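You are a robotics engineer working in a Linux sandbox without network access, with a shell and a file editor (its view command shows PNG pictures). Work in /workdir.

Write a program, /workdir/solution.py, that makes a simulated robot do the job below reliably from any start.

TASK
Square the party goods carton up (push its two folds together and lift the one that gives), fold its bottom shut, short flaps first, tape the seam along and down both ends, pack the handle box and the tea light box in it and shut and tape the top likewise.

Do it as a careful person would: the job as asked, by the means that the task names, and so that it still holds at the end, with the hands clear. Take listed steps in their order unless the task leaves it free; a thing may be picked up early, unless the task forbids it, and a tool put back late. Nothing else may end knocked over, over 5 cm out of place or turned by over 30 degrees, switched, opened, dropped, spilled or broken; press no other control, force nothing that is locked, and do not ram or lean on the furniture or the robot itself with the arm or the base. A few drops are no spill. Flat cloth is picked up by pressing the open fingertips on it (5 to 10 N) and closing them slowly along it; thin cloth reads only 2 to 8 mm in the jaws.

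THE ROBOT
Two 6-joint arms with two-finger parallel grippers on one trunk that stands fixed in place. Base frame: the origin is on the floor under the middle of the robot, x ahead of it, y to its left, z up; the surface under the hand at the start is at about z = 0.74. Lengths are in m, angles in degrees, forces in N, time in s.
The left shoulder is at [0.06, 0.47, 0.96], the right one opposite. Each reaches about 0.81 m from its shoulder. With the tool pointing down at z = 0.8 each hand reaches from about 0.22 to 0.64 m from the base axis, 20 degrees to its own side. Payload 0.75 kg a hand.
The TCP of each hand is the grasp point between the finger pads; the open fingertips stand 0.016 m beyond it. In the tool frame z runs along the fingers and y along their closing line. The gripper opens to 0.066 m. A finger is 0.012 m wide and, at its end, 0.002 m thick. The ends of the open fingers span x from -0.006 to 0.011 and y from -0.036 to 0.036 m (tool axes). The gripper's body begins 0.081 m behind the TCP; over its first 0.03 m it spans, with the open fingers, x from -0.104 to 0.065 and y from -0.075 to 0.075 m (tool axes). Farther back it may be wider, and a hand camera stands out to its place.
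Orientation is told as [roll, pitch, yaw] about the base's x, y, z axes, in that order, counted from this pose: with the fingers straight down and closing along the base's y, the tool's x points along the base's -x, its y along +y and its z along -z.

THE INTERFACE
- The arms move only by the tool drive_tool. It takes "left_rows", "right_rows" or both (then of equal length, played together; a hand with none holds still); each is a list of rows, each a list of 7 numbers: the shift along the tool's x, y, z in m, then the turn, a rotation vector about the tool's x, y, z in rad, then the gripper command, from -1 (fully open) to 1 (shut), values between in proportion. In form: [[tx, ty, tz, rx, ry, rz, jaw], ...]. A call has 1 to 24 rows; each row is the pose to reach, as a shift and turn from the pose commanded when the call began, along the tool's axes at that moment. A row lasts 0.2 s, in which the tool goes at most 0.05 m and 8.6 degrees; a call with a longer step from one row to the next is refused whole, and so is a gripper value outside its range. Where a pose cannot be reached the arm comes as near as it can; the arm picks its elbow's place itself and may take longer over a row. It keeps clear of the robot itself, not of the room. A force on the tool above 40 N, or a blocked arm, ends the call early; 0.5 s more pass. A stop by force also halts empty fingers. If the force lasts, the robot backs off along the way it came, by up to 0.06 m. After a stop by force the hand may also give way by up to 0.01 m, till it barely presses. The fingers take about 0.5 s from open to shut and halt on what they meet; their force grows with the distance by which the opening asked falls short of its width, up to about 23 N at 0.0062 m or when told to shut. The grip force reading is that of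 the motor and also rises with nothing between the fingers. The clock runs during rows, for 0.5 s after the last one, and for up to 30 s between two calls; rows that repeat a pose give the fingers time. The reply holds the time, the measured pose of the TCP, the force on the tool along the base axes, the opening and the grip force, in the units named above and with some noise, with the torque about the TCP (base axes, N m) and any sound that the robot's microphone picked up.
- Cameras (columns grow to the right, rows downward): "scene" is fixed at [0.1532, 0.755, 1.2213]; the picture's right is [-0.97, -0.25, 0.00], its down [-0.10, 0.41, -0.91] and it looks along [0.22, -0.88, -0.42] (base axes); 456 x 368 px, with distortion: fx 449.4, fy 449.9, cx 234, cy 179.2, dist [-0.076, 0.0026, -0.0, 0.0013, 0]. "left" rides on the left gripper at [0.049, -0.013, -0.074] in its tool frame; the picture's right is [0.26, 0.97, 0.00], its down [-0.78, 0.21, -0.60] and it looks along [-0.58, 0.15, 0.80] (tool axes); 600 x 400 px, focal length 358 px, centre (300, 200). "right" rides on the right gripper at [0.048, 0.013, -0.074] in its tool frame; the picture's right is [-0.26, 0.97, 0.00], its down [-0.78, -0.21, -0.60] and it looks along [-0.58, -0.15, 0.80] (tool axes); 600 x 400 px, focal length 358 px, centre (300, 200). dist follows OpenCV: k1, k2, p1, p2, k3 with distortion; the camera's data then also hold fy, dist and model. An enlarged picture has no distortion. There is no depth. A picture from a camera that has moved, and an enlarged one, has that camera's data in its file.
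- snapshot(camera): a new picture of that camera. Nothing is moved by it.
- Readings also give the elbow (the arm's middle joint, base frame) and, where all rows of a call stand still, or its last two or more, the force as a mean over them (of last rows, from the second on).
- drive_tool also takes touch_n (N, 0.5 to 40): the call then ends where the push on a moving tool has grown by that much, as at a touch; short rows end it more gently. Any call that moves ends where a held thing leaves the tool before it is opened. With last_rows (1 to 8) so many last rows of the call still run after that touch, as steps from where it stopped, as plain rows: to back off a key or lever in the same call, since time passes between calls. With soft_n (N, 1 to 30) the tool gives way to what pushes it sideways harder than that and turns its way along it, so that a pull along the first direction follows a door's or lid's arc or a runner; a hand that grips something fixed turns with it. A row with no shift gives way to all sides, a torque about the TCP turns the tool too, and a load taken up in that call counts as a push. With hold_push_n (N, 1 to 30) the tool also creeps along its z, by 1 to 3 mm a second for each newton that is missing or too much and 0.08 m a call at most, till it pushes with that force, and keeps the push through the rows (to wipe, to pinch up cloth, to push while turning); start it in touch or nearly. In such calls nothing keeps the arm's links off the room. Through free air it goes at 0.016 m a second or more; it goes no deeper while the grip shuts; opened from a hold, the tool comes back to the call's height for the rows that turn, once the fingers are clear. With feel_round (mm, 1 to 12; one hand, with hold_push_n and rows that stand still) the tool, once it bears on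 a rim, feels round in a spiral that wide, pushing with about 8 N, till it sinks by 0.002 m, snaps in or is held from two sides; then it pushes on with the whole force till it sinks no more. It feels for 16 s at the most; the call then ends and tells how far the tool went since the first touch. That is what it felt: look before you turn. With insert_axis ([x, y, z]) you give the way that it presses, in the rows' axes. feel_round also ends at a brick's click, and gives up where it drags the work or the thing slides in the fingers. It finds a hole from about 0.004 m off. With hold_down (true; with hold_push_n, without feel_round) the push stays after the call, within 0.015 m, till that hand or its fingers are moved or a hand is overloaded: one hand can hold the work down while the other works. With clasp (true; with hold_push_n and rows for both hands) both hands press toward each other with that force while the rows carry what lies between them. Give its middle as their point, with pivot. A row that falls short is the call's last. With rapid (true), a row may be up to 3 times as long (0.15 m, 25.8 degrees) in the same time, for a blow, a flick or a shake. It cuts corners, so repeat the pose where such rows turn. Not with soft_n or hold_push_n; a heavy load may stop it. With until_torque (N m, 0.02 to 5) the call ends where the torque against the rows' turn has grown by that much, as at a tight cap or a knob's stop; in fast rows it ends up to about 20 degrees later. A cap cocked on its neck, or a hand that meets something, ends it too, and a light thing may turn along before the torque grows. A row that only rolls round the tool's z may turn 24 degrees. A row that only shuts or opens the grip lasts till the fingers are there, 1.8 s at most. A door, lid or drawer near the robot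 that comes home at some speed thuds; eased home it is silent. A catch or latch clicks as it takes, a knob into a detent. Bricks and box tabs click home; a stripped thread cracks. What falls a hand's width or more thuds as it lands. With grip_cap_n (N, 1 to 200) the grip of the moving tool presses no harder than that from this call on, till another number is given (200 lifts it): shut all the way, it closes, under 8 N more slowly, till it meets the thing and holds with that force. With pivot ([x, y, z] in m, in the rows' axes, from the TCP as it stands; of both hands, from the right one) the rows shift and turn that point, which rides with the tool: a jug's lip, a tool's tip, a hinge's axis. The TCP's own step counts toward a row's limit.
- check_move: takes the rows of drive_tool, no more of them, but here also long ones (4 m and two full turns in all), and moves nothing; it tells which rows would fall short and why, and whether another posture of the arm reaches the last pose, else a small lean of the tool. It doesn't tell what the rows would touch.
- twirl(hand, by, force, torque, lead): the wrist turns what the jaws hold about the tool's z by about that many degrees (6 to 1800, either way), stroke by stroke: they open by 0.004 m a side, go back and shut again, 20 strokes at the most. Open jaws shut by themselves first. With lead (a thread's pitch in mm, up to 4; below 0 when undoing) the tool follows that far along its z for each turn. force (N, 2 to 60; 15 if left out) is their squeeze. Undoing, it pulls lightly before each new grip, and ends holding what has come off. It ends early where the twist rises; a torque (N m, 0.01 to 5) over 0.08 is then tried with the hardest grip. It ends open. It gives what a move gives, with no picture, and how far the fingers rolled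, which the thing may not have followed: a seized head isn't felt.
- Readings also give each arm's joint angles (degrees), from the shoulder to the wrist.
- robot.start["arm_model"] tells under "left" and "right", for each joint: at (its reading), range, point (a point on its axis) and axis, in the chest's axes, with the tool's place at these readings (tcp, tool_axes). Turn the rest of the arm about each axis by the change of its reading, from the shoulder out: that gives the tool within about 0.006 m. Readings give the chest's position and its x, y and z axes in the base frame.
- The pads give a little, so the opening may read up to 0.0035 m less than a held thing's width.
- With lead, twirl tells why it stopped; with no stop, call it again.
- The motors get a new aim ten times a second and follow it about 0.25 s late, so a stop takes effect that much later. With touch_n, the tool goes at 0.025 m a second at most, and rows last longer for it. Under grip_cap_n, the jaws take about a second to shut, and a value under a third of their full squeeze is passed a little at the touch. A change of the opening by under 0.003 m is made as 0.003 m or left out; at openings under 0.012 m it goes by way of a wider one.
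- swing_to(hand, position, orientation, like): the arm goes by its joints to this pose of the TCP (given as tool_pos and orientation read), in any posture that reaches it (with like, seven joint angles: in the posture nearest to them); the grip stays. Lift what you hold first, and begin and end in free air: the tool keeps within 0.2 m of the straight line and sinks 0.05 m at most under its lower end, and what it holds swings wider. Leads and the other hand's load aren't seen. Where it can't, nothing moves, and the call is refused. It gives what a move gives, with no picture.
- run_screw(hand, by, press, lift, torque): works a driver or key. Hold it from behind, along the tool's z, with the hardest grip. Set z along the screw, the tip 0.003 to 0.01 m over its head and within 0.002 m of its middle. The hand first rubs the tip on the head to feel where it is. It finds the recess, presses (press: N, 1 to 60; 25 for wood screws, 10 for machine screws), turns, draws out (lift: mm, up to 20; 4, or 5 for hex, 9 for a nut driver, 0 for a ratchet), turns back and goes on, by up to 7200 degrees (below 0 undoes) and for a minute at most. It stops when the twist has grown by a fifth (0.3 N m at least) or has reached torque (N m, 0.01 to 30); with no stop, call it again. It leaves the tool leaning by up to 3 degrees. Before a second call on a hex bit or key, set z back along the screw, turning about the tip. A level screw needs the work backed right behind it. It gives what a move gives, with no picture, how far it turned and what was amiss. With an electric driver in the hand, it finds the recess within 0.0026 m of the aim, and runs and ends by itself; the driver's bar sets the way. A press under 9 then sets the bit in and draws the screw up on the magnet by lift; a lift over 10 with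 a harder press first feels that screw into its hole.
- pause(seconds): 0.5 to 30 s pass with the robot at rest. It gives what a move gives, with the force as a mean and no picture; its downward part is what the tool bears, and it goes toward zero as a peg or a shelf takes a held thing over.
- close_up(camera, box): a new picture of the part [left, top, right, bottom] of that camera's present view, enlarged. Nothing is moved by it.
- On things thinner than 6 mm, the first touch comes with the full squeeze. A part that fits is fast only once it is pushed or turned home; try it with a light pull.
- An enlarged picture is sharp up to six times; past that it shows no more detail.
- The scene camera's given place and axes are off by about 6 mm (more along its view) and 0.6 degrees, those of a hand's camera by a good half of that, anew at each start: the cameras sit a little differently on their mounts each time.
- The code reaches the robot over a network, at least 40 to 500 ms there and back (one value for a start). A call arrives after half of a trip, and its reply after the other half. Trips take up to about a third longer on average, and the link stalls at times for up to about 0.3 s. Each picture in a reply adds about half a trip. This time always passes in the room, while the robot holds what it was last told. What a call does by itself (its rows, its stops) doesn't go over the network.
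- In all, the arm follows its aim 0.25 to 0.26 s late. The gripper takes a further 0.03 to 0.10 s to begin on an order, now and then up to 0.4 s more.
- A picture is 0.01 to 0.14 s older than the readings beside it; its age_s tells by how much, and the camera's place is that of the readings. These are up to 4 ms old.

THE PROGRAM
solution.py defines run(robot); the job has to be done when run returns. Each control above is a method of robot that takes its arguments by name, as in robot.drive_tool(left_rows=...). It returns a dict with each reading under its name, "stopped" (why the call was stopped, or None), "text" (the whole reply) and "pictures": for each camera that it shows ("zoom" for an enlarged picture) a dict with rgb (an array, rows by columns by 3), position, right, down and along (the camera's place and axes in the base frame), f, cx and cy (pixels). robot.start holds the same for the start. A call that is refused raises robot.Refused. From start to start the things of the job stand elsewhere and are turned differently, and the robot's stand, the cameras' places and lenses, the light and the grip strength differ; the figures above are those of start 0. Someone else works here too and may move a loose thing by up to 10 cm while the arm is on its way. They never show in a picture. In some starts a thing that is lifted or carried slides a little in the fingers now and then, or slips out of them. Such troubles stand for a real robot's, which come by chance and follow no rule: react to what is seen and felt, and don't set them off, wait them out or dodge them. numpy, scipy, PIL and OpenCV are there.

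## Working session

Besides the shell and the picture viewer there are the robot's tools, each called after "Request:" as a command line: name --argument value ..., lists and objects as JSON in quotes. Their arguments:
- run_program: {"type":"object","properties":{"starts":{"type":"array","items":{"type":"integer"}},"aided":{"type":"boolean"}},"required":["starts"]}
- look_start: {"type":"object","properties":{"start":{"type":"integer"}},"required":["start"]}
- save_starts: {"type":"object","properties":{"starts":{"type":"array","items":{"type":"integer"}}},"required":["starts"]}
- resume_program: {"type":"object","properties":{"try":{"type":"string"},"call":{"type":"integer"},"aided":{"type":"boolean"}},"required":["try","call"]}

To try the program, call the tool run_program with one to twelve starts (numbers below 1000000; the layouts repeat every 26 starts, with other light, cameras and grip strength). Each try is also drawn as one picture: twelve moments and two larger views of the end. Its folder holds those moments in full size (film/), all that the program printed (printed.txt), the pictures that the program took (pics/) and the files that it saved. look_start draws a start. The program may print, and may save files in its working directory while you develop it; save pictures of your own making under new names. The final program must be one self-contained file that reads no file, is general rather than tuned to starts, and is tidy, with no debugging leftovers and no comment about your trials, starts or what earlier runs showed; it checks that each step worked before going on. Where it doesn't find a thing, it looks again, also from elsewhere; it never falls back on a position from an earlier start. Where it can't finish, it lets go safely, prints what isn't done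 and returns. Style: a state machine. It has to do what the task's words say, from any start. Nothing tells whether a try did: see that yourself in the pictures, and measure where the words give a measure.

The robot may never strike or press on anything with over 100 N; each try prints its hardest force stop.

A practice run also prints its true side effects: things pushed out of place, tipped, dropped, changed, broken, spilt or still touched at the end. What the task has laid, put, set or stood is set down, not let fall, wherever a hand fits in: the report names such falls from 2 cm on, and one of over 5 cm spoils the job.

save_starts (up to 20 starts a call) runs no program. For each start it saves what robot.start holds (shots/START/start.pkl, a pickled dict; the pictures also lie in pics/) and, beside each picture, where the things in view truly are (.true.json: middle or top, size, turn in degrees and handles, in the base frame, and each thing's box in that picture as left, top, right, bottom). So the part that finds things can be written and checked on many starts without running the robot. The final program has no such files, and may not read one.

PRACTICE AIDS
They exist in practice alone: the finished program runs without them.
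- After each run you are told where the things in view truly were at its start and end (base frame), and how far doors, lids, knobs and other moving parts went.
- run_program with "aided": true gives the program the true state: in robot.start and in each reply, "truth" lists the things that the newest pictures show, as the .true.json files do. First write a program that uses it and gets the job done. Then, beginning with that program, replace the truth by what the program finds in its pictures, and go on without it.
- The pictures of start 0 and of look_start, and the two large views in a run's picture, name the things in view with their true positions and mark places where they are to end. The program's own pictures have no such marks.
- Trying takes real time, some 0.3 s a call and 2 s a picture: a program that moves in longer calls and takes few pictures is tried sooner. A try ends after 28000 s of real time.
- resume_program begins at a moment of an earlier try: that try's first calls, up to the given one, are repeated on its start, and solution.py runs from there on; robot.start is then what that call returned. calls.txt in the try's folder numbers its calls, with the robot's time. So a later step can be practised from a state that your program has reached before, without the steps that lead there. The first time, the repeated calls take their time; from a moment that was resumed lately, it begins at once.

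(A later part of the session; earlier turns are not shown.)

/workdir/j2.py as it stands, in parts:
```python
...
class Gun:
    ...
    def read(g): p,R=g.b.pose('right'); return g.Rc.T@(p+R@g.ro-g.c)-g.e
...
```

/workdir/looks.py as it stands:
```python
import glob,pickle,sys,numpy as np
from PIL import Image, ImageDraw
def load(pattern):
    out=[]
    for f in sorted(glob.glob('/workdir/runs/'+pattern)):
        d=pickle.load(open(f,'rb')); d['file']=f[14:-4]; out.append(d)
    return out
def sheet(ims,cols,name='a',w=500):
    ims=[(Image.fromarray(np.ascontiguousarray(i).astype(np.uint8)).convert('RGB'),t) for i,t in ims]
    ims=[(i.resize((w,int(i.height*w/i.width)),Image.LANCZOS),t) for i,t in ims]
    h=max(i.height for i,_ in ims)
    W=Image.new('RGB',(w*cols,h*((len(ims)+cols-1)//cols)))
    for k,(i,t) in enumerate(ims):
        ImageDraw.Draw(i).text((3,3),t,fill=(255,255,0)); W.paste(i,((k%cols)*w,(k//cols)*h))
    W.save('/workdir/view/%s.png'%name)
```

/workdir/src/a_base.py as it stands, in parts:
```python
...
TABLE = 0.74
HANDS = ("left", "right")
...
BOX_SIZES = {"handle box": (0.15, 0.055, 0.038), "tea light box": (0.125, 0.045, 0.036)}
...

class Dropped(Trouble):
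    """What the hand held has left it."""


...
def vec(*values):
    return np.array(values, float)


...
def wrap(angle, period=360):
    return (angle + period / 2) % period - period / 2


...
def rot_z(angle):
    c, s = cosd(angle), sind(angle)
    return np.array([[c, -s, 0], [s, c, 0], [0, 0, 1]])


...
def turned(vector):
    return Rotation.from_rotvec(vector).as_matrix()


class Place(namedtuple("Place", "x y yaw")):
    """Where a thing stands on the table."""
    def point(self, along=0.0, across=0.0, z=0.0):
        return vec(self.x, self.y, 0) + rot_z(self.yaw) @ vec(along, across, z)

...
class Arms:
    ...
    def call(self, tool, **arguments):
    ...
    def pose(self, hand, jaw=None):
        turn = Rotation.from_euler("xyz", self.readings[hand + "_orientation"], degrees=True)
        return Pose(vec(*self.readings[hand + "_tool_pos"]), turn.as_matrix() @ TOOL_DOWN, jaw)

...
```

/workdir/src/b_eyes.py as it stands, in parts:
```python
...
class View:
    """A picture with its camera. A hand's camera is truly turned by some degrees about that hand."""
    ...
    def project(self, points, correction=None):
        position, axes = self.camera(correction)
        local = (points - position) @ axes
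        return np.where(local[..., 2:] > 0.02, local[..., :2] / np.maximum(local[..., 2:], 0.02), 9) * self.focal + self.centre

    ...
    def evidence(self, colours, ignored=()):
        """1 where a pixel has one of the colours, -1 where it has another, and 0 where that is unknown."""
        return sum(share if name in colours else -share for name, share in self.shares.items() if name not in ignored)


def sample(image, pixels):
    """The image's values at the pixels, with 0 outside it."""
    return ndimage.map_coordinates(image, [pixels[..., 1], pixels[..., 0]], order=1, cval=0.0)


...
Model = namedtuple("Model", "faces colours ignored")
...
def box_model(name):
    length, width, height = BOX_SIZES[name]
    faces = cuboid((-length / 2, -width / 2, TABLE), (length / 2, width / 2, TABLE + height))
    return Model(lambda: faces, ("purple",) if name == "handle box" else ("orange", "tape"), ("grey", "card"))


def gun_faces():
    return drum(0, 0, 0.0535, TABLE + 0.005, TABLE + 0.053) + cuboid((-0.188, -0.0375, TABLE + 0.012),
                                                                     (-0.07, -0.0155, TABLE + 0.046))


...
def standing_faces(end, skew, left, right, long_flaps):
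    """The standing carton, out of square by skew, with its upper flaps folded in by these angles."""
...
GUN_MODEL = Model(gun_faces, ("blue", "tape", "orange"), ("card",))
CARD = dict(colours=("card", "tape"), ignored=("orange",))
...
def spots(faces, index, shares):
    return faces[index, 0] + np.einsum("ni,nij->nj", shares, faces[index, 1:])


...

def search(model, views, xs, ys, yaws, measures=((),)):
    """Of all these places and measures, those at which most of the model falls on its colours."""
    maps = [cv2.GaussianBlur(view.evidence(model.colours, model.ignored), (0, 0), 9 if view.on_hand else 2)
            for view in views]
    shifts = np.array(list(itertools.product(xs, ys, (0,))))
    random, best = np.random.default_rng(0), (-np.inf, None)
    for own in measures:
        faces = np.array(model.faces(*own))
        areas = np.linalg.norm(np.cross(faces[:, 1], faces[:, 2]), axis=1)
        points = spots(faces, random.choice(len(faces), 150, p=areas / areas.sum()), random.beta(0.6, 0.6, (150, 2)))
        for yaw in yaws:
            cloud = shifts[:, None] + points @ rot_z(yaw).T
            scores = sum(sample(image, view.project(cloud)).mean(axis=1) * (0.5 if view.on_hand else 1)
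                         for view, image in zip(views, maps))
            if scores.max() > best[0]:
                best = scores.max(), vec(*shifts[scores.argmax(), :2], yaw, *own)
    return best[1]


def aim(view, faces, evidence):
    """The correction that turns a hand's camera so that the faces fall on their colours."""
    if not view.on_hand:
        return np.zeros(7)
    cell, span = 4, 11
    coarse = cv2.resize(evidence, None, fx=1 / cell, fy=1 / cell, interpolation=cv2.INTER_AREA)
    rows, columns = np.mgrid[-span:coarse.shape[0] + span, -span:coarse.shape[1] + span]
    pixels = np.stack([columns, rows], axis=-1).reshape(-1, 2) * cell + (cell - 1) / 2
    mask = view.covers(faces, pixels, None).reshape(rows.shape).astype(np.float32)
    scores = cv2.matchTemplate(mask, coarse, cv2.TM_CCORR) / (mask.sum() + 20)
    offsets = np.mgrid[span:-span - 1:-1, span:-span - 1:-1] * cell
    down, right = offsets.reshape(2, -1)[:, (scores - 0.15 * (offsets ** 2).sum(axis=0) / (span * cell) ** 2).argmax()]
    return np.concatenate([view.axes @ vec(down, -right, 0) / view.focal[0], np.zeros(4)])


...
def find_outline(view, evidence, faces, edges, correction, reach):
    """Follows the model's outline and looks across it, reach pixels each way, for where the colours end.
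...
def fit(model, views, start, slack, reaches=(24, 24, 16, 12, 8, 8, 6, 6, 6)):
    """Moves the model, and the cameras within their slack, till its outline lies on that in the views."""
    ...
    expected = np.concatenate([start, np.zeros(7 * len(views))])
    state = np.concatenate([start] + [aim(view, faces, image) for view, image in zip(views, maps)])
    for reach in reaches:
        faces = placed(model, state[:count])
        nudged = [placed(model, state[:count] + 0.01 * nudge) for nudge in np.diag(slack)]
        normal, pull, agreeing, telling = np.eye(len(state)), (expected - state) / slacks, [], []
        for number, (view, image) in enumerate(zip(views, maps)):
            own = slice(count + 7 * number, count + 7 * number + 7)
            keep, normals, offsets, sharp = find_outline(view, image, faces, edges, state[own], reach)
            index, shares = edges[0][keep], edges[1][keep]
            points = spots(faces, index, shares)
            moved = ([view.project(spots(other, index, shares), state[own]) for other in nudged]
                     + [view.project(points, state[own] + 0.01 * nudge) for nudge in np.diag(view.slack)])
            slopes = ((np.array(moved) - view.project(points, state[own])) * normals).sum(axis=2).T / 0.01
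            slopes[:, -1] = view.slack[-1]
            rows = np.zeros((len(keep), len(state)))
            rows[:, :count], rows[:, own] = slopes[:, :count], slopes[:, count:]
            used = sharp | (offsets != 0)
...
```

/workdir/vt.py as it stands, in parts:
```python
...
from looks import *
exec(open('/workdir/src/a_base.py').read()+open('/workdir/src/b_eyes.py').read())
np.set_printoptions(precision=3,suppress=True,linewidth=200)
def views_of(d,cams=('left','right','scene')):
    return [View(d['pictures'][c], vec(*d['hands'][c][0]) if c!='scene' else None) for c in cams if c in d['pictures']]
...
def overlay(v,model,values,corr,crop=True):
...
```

View /workdir/view/a.png

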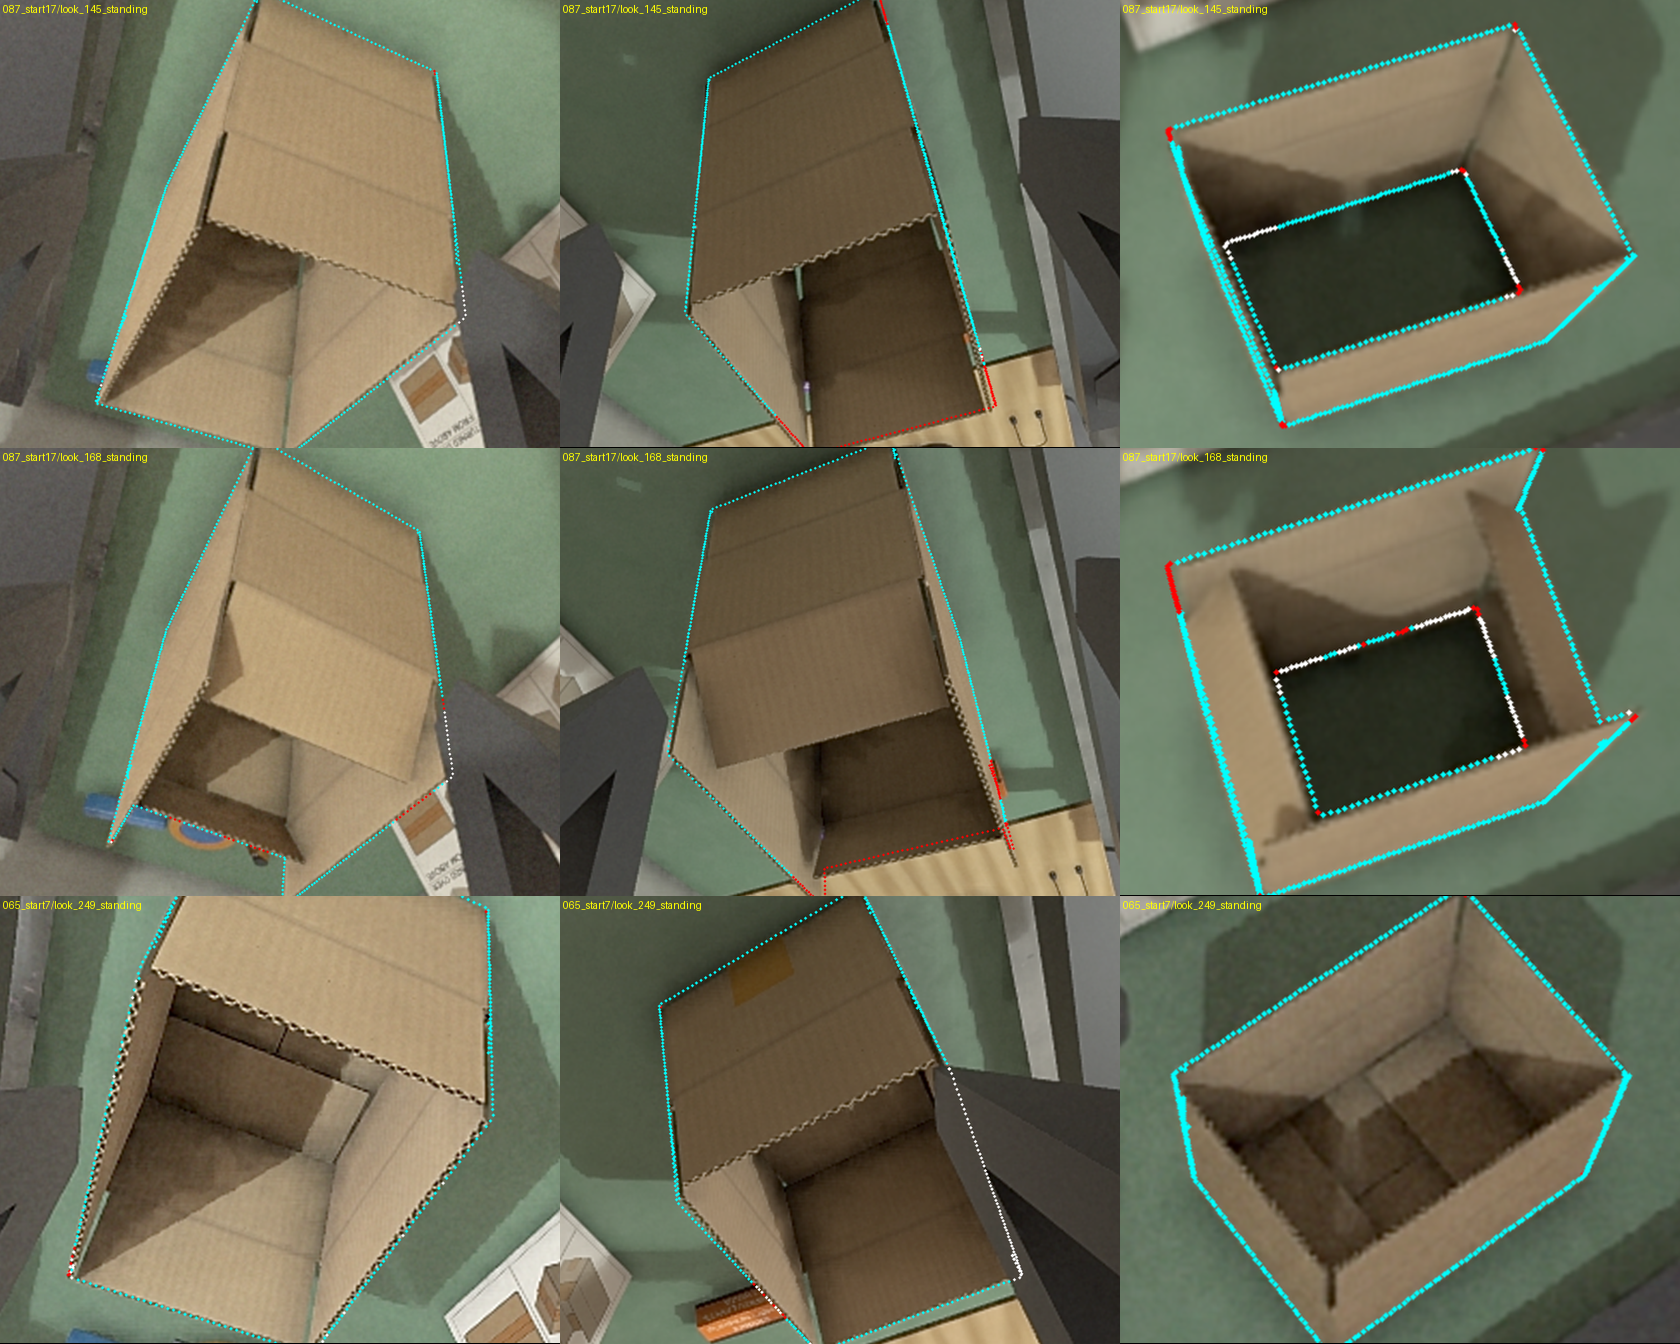

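```bash
cd /workdir && python3 - <<'EOF'
p='src/b_eyes.py'; s=open(p).read()
s=s.replace('''    return Model(lambda: faces, ("purple",) if name == "handle box" else ("orange", "tape"), ("grey", "card"))''',
'''    return Model(lambda: faces, ("purple" if name == "handle box" else "orange",), ("grey", "tape"))''')
s+='''

def around(value, span, step):
    return value + step * np.arange(-round(span / step), round(span / step) + 1)


Standing = namedtuple("Standing", "place skew flaps")


class Eyes:
    """Finds the things in fresh pictures."""

    def __init__(self, arms):
        self.arms = arms

    def look(self, cameras=HANDS + ("scene",)):
        views = []
        for camera in cameras:
            picture = self.arms.call("snapshot", camera=camera)["pictures"][camera]
            views.append(View(picture, self.arms.pose(camera).p if camera in HANDS else None))
        return views

    @staticmethod
    def locate(name, model, views, start, slack=(), least=0.5):
        found = fit(model, views, start, vec(0.03, 0.03, 12, *slack))
        if found.support < least or sum(found.edges) < 25 or found.spread[:2].max() > 0.015:
            raise Unseen(f"the {name} is not seen")
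        return found

    def gun(self):
        views = self.look(("right", "scene"))
        start = search(GUN_MODEL, views, around(0.5, 0.26, 0.015), around(-0.6, 0.26, 0.015), around(12, 60, 10))
        return Place(*self.locate("tape gun", GUN_MODEL, views, start).values)

    def gun_below(self, prior):
        views = self.look(("right",))
        start = search(GUN_MODEL, views, around(prior.x, 0.03, 0.006), around(prior.y, 0.03, 0.006), [prior.yaw])
        return Place(*self.locate("tape gun", GUN_MODEL, views, start).values)

    def boxes(self, names):
        views, places = self.look(), {}
        for name in names:
            model = box_model(name)
            start = search(model, views, around(0.46, 0.28, 0.015), around(0.16, 0.32, 0.015), range(-90, 90, 15))
            places[name] = Place(*self.locate(name, model, views, start).values)
        return places

    def box_below(self, name, prior):
        model, views = box_model(name), self.look(("left",))
        start = search(model, views, around(prior.x, 0.04, 0.005), around(prior.y, 0.04, 0.005), around(prior.yaw, 12, 6))
        return Place(*self.locate(name, model, views, start).values)

    def lying(self, flat):
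        """The carton on its side: the middle of the wall that it lies on, and how far it is open."""
        model, views = Model(tube_faces, **CARD), self.look()
        start = search(model, views, around(0.42, 0.2, 0.02), around(-0.12, 0.26, 0.02), around(90, 42, 7),
                       [(2,)] if flat else [(2,), (30,), (55,), (76,)])
        values = self.locate("carton", model, views, start, (0.5 if flat else 15,)).values
        return Place(*values[:3]), values[3]

    def standing(self, prior, end, short_flaps=0, long_flaps=0):
        """The standing carton, with how far it is out of square and its short flaps' angles."""
        model, views = Model(lambda *own: standing_faces(end, *own, long_flaps), **CARD), self.look()
        start = search(model, views, around(prior.x, 0.14, 0.014), around(prior.y, 0.14, 0.014),
                       around(prior.yaw, 40, 8), [(0, short_flaps, short_flaps)])
        values = self.locate("carton", model, views, start, (6, 25, 25)).values
        return Standing(Place(*values[:3]), values[3], values[4:])
'''
open(p,'w').write(s)
p='src/a_base.py'; s=open(p).read()
s=s.replace('''class Dropped(Trouble):''','''class Unseen(Trouble):
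    """A thing is not in the pictures where it was looked for."""


class Dropped(Trouble):''')
open(p,'w').write(s)
EOF
cat >> vt.py <<'EOF'
class Replay(Eyes):
    def __init__(self,d): self.d=d; self.last=[]
    def look(self,cameras=('left','right','scene')): self.V=views_of(self.d,cameras); return self.V
    def locate(self,name,model,views,start,slack=(),least=0.5,**k):
        f=fit(model,views,start,vec(0.03,0.03,12,*slack),**k); self.last.append((model,views,start,f)); return f
    def info(self,i=-1):
        m,V,s,f=self.last[i]
        return 'sup %.2f %s spr %s rot %s sw %s ds %s'%(f.support,[int(x) for x in f.edges],(f.spread[:3]*(1e3,1e3,1)).round(1),np.degrees(np.linalg.norm(f.corrections[:,:3],axis=1)).round(1),f.corrections[:,6].round(1),((f.values-s)[:3]*(1e3,1e3,1)).round(0))
    def pics(self,i=-1):
        m,V,s,f=self.last[i]; return [(overlay(v,m,f.values,c),self.d['file']) for v,c in zip(V,f.corrections)]
def err(p,t,period=360): return '%5.1f %5.1f %5.1f'%((p[0]-t[0])*1e3,(p[1]-t[1])*1e3,wrap(p[2]-t[2],period))
def true_gun(d):
    if 'blue tape gun' not in d['truth']: return (0,0,0)
    g=d['truth']['blue tape gun']; return (*Place(*g["handles"][0][:2], g["yaw"]).point(0.13, 0.0265)[:2], g["yaw"])
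def true_of(d,n,add=0): t=d['truth'][n]; return (*t['centre'][:2],t['yaw']+add)
EOF
cat > vt2.py <<'EOF'
exec(open('/workdir/vt.py').read())
ims=[]
for d in load('069*/look_*gun.pkl')+load('0[56]?_start7/look_*gun.pkl'):
    e=Replay(d); t0=time.time(); p=e.gun(); print(d['file'],err(p,true_gun(d)),e.info(),'%.1fs'%(time.time()-t0))
    if 'start0' in d['file'] or 'start13' in d['file']: ims+=e.pics()
for d in load('0*/look_*gun_below.pkl')[-2:]:
    e=Replay(d); p=e.gun_below(Place(*d['info']['prior'])); print(d['file'],err(p,true_gun(d)),e.info()); ims+=[(e.V[0].rgb,'')]+e.pics()
sheet(ims,4,w=480)
EOF
python3 vt2.py
```

```text
069_start0/look_004_gun -14.8  19.3  10.0 sup 0.56 [85, 92] spr [9.3 8.5 1.8] rot [8.  0.6] sw [-0.3  0.6] ds [ 13.  14. -19.] 0.5s
069_start13/look_004_gun  -9.7   8.4   0.1 sup 0.77 [209, 118] spr [7.5 7.1 1.5] rot [2.2 0.4] sw [-0.1  0.6] ds [-6.  3. -2.] 0.5s
069_start14/look_004_gun 612.0 -492.5  22.6 sup 0.73 [178, 156] spr [7.6 8.5 1.2] rot [3.  0.6] sw [-0.  1.] ds [-8.  3.  1.] 0.5s
069_start17/look_004_gun  -9.8  14.0   1.4 sup 0.74 [193, 168] spr [7.5 7.  1.2] rot [2.6 0.8] sw [0.1 0.8] ds [-11.   9.  -1.] 0.5s
069_start21/look_004_gun 572.6 -581.5  20.4 sup 0.82 [218, 12] spr [8.5 8.2 2.8] rot [2.6 0.6] sw [ 0.3 -0.3] ds [-2. 18. -2.] 0.5s
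069_start3/look_004_gun 559.8 -630.1  32.9 sup 0.67 [194, 97] spr [10.   8.8  2. ] rot [1.  0.5] sw [-0.1  1. ] ds [ 30. -30. -19.] 0.5s
054_start7/look_003_gun  -3.8   5.1  -0.1 sup 0.82 [175, 201] spr [8.5 6.9 1. ] rot [4.7 0.4] sw [0.9 0.9] ds [ 1. -3.  5.] 0.5s
067_start7/look_116_gun_below -21.2  -4.2  -1.2 sup 0.68 [90] spr [6.2 6.9 2.9] rot [1.5] sw [-0.4] ds [ 3.  2. -1.]
067_start7/look_347_gun_below -18.9  -8.0  -1.2 sup 0.73 [88] spr [29.9  7.3  2.9] rot [2.8] sw [-0.3] ds [ 0. -5. -1.]
```

View /workdir/view/a.png

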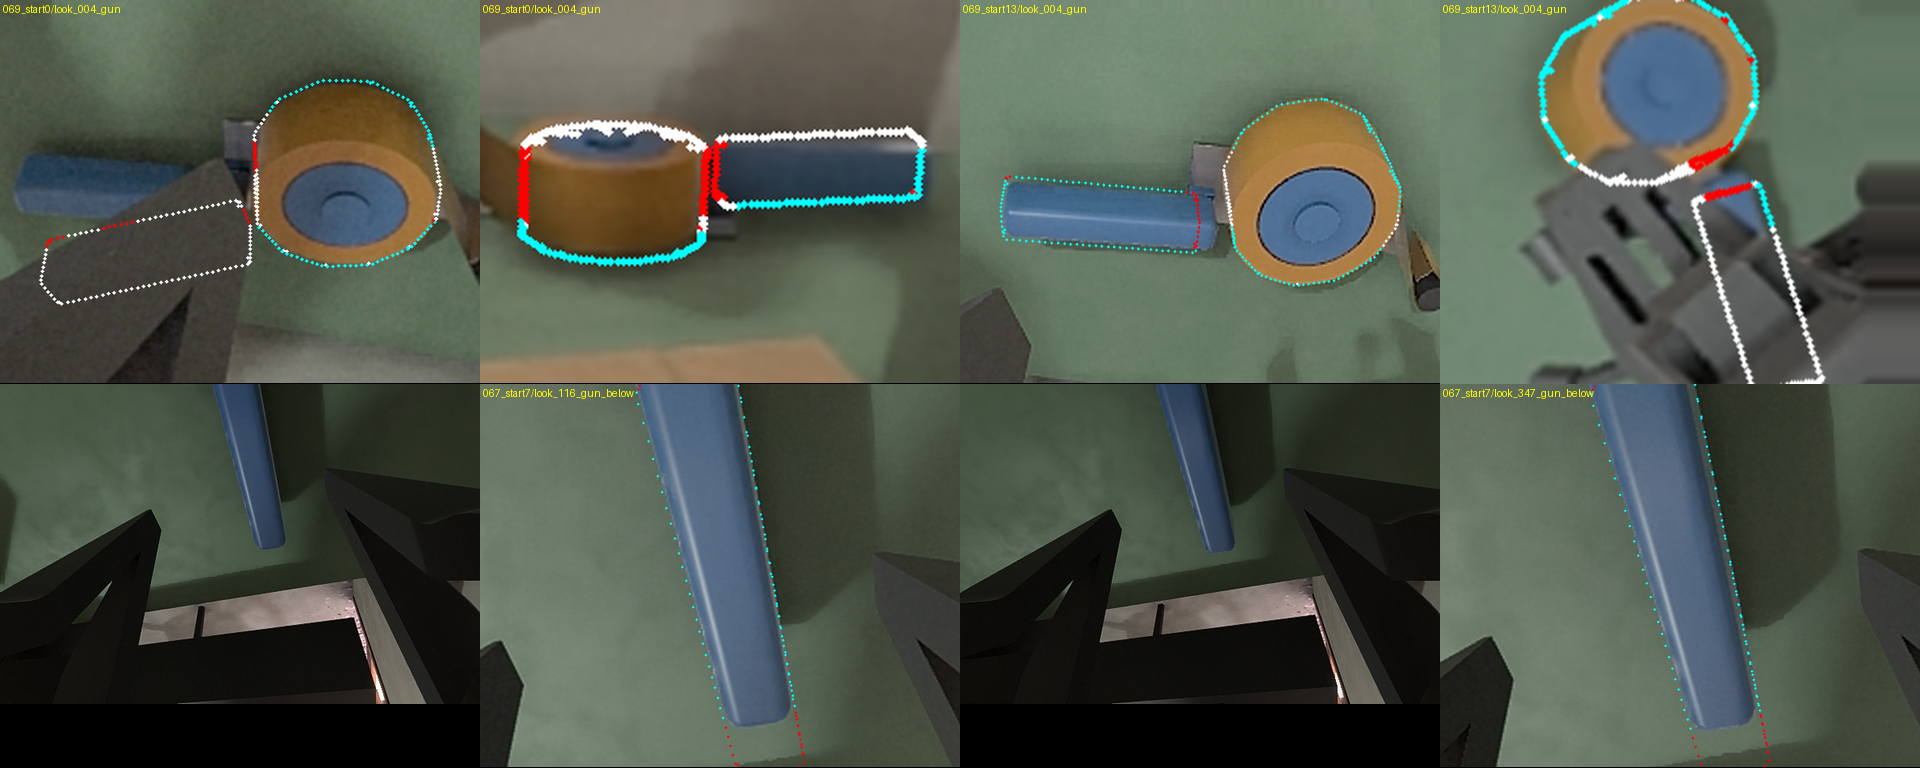

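```bash
cd /workdir && python3 - <<'EOF'
p='src/b_eyes.py'; s=open(p).read()
a=s.index("def search("); b=s.index("def aim(")
s=s[:a]+'''def search(model, views, xs, ys, yaws, measures=((),)):
    """Of all these places and measures, those at which most of the model falls on its colours.

    A hand's camera is allowed to see the model somewhat off, as far as it may be turned.
    """
    step, middle = xs[1] - xs[0], vec(xs.mean(), ys.mean(), TABLE)
    maps, allowances = [], []
    for view in views:
        distance = np.linalg.norm(middle - view.position)
        maps.append(cv2.GaussianBlur(view.evidence(model.colours, model.ignored), (0, 0),
                                     0.3 * step * view.focal[0] / distance))
        offsets = np.mgrid[-6:7, -6:7] * step / (view.slack[0] * distance + view.slack[3])
        allowances.append(-0.03 * (offsets ** 2).sum(axis=0))
    shifts = np.stack(np.meshgrid(xs, ys, [0], indexing="ij"), axis=-1)
    random, best = np.random.default_rng(0), (-np.inf, None)
    for own in measures:
        faces = np.array(model.faces(*own))
        ends = np.cumsum(np.linalg.norm(np.cross(faces[:, 1], faces[:, 2]), axis=1))
        points = spots(faces, np.searchsorted(ends, np.linspace(0, ends[-1], 200)), random.beta(0.7, 0.7, (200, 2)))
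        for yaw in yaws:
            cloud = shifts + points @ rot_z(yaw).T
            scores = sum(ndimage.grey_dilation(sample(image, view.project(cloud)).mean(axis=2), structure=allowance)
                         for view, image, allowance in zip(views, maps, allowances))
            if scores.max() > best[0]:
                best = scores.max(), vec(*shifts.reshape(-1, 3)[scores.argmax(), :2], yaw, *own)
    return best[1]


'''+s[b:]
s=s.replace("(-0.188, -0.0375, TABLE + 0.012),","(-0.188, -0.0365, TABLE + 0.013),").replace("(-0.07, -0.0155, TABLE + 0.046))","(-0.062, -0.0165, TABLE + 0.045))")
s=s.replace('''            keep, normals, offsets, sharp = find_outline(view, image, faces, edges, state[own], reach)
''','''            scale = max(1, 0.3 / np.linalg.norm(faces[:, 0].mean(axis=0) - view.position))
            keep, normals, offsets, sharp = find_outline(view, image, faces, edges, state[own], reach * scale)
            normals, offsets = normals / scale, offsets / scale
''')
open(p,'w').write(s)
EOF
cat > vt2.py <<'EOF'
exec(open('/workdir/vt.py').read())
ims=[]
for d in load('069*/look_*gun.pkl')+load('0[56]?_start7/look_*gun.pkl'):
    e=Replay(d); t0=time.time(); p=e.gun(); print(d['file'],err(p,true_gun(d)) if 'blue tape gun' in d['truth'] else np.round(p,3),e.info(),'%.1fs'%(time.time()-t0))
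for d in load('0*/look_*gun_below.pkl')[-2:]:
    e=Replay(d); p=e.gun_below(Place(*d['info']['prior'])); print(d['file'],err(p,true_gun(d)),e.info()); ims+=e.pics()
for d in load('069*/look_*boxes.pkl')+load('0*7/look_*boxes.pkl')[:2]:
    e=Replay(d); t0=time.time(); p=e.boxes(list(BOX_SIZES))
    for i,n in enumerate(p): print(d['file'],n[:3],err(p[n],true_of(d,n),180),e.info(i),'%.1fs'%(time.time()-t0))
    if len(ims)<5: ims+=e.pics(0)+e.pics(1)
for d in load('069*/look_*box_below.pkl')+load('065*/look_*box_below.pkl'):
    e=Replay(d); n=d['info']['name']; p=e.box_below(n,Place(*d['info']['prior'])); print(d['file'],n[:3],err(p,true_of(d,n),180),e.info())
    if len(ims)<12: ims+=e.pics()
sheet(ims,4,w=480)
EOF
python3 vt2.py; grep -h -A12 "blue tape" shots/{3,14,21}/pics/000_scene.true.json | tr -d ' \n' | cut -c1-600
```

```text
069_start0/look_004_gun  -6.8   1.7  -0.5 sup 0.68 [150, 98] spr [9.3 8.2 1.9] rot [2.7 0.5] sw [0.5 0.6] ds [-9. 27.  0.] 0.6s
069_start13/look_004_gun  -3.5   6.8  -1.2 sup 0.83 [237, 120] spr [7.2 7.1 1.5] rot [3.6 0.2] sw [0.7 0.6] ds [-0.  1. -3.] 0.6s
069_start14/look_004_gun [ 0.616 -0.493 22.495] sup 0.77 [195, 155] spr [7.5 8.5 1.2] rot [3.3 0.4] sw [0.8 1. ] ds [-4. 17.  0.] 0.6s
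069_start17/look_004_gun  -2.0  10.4   0.8 sup 0.83 [204, 168] spr [7.3 7.  1.2] rot [3.3 0.5] sw [1. 1.] ds [-4.  5. -1.] 0.6s
069_start21/look_004_gun [ 0.579 -0.584 18.552] sup 0.91 [250, 13] spr [8.3 8.1 2.6] rot [2.  0.4] sw [ 1.  -0.1] ds [-11.  16.  -3.] 0.6s
069_start3/look_004_gun [ 0.562 -0.635 30.181] sup 0.67 [213, 105] spr [9.9 8.7 2. ] rot [2.  0.5] sw [0.4 0.7] ds [ 32. -35. -12.] 0.7s
054_start7/look_003_gun   1.3   4.4   0.1 sup 0.83 [174, 209] spr [8.  7.1 1. ] rot [4.2 0.5] sw [1.5 1.1] ds [ 7. 11.  5.] 0.6s
067_start7/look_116_gun_below   3.5  -5.3  -0.9 sup 0.95 [102] spr [8.2 7.9 2.9] rot [1.4] sw [0.4] ds [27. -5. -1.]
067_start7/look_347_gun_below   4.4  -4.7  -0.9 sup 0.94 [78] spr [8.4 8.4 2.9] rot [1.1] sw [-0.1] ds [-1. -2. -1.]
069_start0/look_008_boxes han   5.1  -7.4  -0.3 sup 0.93 [132, 154, 232] spr [5.6 5.3 0.6] rot [3.7 3.3 0.1] sw [ 0.2 -0.5  0.5] ds [-5. -4. -9.] 1.8s
069_start0/look_008_boxes tea   3.5   4.3   0.3 sup 0.90 [228, 244, 238] spr [6.8 6.5 0.8] rot [2.1 4.1 0.3] sw [-1.4 -0.8 -1.2] ds [ 1.  2. -1.] 1.8s
069_start0/look_033_boxes han  -2.8   1.6  -0.5 sup 0.96 [198, 234, 232] spr [6.1 7.2 1. ] rot [2.4 4.  0.5] sw [-1.6 -0.4 -0.8] ds [-19.   8.   1.] 1.8s
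069_start0/look_033_boxes tea   3.2   4.0   0.2 sup 0.91 [226, 240, 242] spr [6.8 6.5 0.8] rot [2.  4.  0.3] sw [-1.4 -0.7 -1.2] ds [ 1.  2. -1.] 1.8s
069_start0/look_055_boxes han  -1.1  -0.0  -0.6 sup 0.95 [186, 234, 232] spr [6.1 7.2 1. ] rot [2.6 3.9 0.5] sw [-1.5 -0.4 -0.8] ds [-17.   6.   0.] 1.8s
069_start0/look_055_boxes tea   5.3   8.2  -2.1 sup 0.88 [238, 262, 208] spr [5.8 6.4 1. ] rot [2.2 3.  0.3] sw [-1.5 -0.3 -1.3] ds [ 1. 15. -0.] 1.8s
069_start13/look_008_boxes han   1.3  -5.7  -0.7 sup 0.97 [176, 162, 308] spr [6.2 4.9 0.8] rot [4.7 2.7 0.2] sw [ 0.6 -0.1 -0. ] ds [-3. -3. -3.] 1.8s
069_start13/look_008_boxes tea   0.9  -5.2   0.4 sup 0.91 [162, 230, 232] spr [7.7 6.8 1.1] rot [3.7 2.7 0.2] sw [-0.8 -0.8 -1.1] ds [-8.  5.  0.] 1.8s
069_start13/look_031_boxes han   6.5  -1.4  -0.2 sup 0.97 [182, 252, 274] spr [5.9 6.4 1. ] rot [5.1 3.4 0.2] sw [-0.4 -0.2  0.1] ds [-6.  2. -2.] 1.9s
069_start13/look_031_boxes tea   1.0  -4.3   0.3 sup 0.93 [162, 234, 232] spr [7.7 6.8 1.1] rot [3.9 2.7 0.2] sw [-1.  -0.8 -1. ] ds [-8.  6.  0.] 1.9s
069_start13/look_058_boxes han   7.5  -1.2  -0.1 sup 0.97 [174, 262, 268] spr [5.9 6.4 1. ] rot [5.  3.5 0.2] sw [-0.4 -0.2  0.2] ds [-6.  2. -2.] 1.9s
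069_start13/look_058_boxes tea   1.3  -2.0   0.2 sup 0.92 [140, 240, 230] spr [6.5 7.4 1.2] rot [4.7 2.6 0.3] sw [-0.7 -0.6 -0.9] ds [-10.   2.  -2.] 1.9s
069_start17/look_008_boxes han  -0.1  -0.4   0.3 sup 0.97 [200, 194, 452] spr [7.2 5.9 0.8] rot [3.  3.7 0.3] sw [-1.5 -0.   0.3] ds [ -5. -11.  -6.] 1.8s
069_start17/look_008_boxes tea   1.9   8.2   0.8 sup 0.96 [208, 242, 260] spr [6.8 7.1 1. ] rot [1.8 3.  0.2] sw [-1.6 -0.  -0.4] ds [-11.  -3.  -3.] 1.8s
069_start17/look_030_boxes han  -0.1   7.8  -0.2 sup 0.90 [154, 192, 232] spr [6.2 7.2 1. ] rot [2.  3.  0.3] sw [-0.8 -1.3  0.3] ds [-0.  5. -0.] 1.8s
069_start17/look_030_boxes tea   1.6   7.9   0.5 sup 0.95 [198, 242, 260] spr [6.8 7.1 1.1] rot [1.8 2.9 0.3] sw [-1.7  0.4 -0.1] ds [-11.  -3.  -3.] 1.8s
069_start17/look_059_boxes han  -1.7   4.6  -0.1 sup 0.96 [158, 234, 240] spr [6.  7.1 1. ] rot [2.1 2.7 0.4] sw [-1.1 -0.2  0.1] ds [-2.  2. -0.] 1.8s
069_start17/look_059_boxes tea   8.1   7.9  -0.1 sup 0.94 [96, 284, 240] spr [7.  6.7 1.1] rot [2.3 3.1 0.1] sw [-0.9 -0.3 -0.8] ds [ 4.  4. -0.] 1.8s
054_start7/look_007_boxes han  -4.0  17.7   0.4 sup 0.94 [92, 220, 78] spr [9.1 6.9 1.1] rot [3.8 3.8 0.4] sw [ 0.  -0.  -0.5] ds [ 0. -2.  5.] 1.8s
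054_start7/look_007_boxes tea   6.4  10.6   0.3 sup 0.94 [136, 216, 412] spr [9.9 9.1 0.9] rot [1.5 3.  0.7] sw [-1.8 -0.8 -0.2] ds [-1.  2. -3.] 1.8s
054_start7/look_028_boxes han  -3.1  15.4  -0.1 sup 0.97 [90, 272, 160] spr [8.9 8.3 0.9] rot [3.2 3.6 0.4] sw [-0.1 -0.3  0.3] ds [-0. -5.  1.] 1.8s
054_start7/look_028_boxes tea   5.0  10.6   0.4 sup 0.93 [112, 218, 416] spr [9.8 9.  0.9] rot [1.9 3.  0.7] sw [-1.4 -0.9 -0.1] ds [-2.  2. -3.] 1.8s
069_start0/look_016_box_below han   2.4   5.4  -2.5 sup 0.93 [64] spr [7.  8.3 3. ] rot [1.2] sw [-0.1] ds [  2.  -5. -14.]
069_start0/look_020_box_below han   0.0   3.0  -3.3 sup 0.94 [78] spr [5.5 7.2 3.1] rot [1.] sw [-0.1] ds [ 0. -2. -3.]
069_start0/look_038_box_below tea  18.8 -10.8  -2.0 sup 0.92 [134] spr [7.5 7.6 3. ] rot [3.] sw [-1.8] ds [ 19. -16.  -2.]
069_start0/look_042_box_below tea  19.6 -11.0  -2.5 sup 0.97 [166] spr [6.3 6.3 3. ] rot [0.8] sw [-1.2] ds [ 20. -16.  -2.]
069_start13/look_014_box_below han  -6.8  -8.7   3.5 sup 0.90 [60] spr [6.7 8.2 3. ] rot [2.4] sw [-0.] ds [ 3.  1. -3.]
069_start13/look_018_box_below han -18.3  11.1   4.3 sup 0.90 [82] spr [5.7 8.4 3.1] rot [0.2] sw [-0.7] ds [-13.  16.  -2.]
069_start13/look_037_box_below tea -11.0  13.1   3.7 sup 0.88 [100] spr [5.8 9.3 3. ] rot [4.9] sw [-2.2] ds [-6. 38. -2.]
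069_start13/look_044_box_below tea -14.5  18.2   4.3 sup 0.96 [136] spr [5.3 7.4 3. ] rot [3.4] sw [-1.3] ds [-9. 33. -8.]
069_start17/look_013_box_below han   5.7   0.8   0.6 sup 0.91 [68] spr [9.1 7.8 3. ] rot [0.8] sw [-0.1] ds [6. 1. 1.]
069_start17/look_017_box_below han   8.2   7.3   1.3 sup 0.94 [84] spr [7.  6.8 3.1] rot [2.1] sw [-0.3] ds [8. 7. 1.]
069_start17/look_035_box_below tea  28.4   6.1   1.1 sup 0.90 [132] spr [9.3 5.9 3. ] rot [3.1] sw [-1.9] ds [28.  1.  1.]
069_start17/look_042_box_below tea  25.9   6.7   1.7 sup 0.92 [100] spr [8.2 5.5 3. ] rot [1.9] sw [-1.1] ds [ 31.   7. -10.]
```

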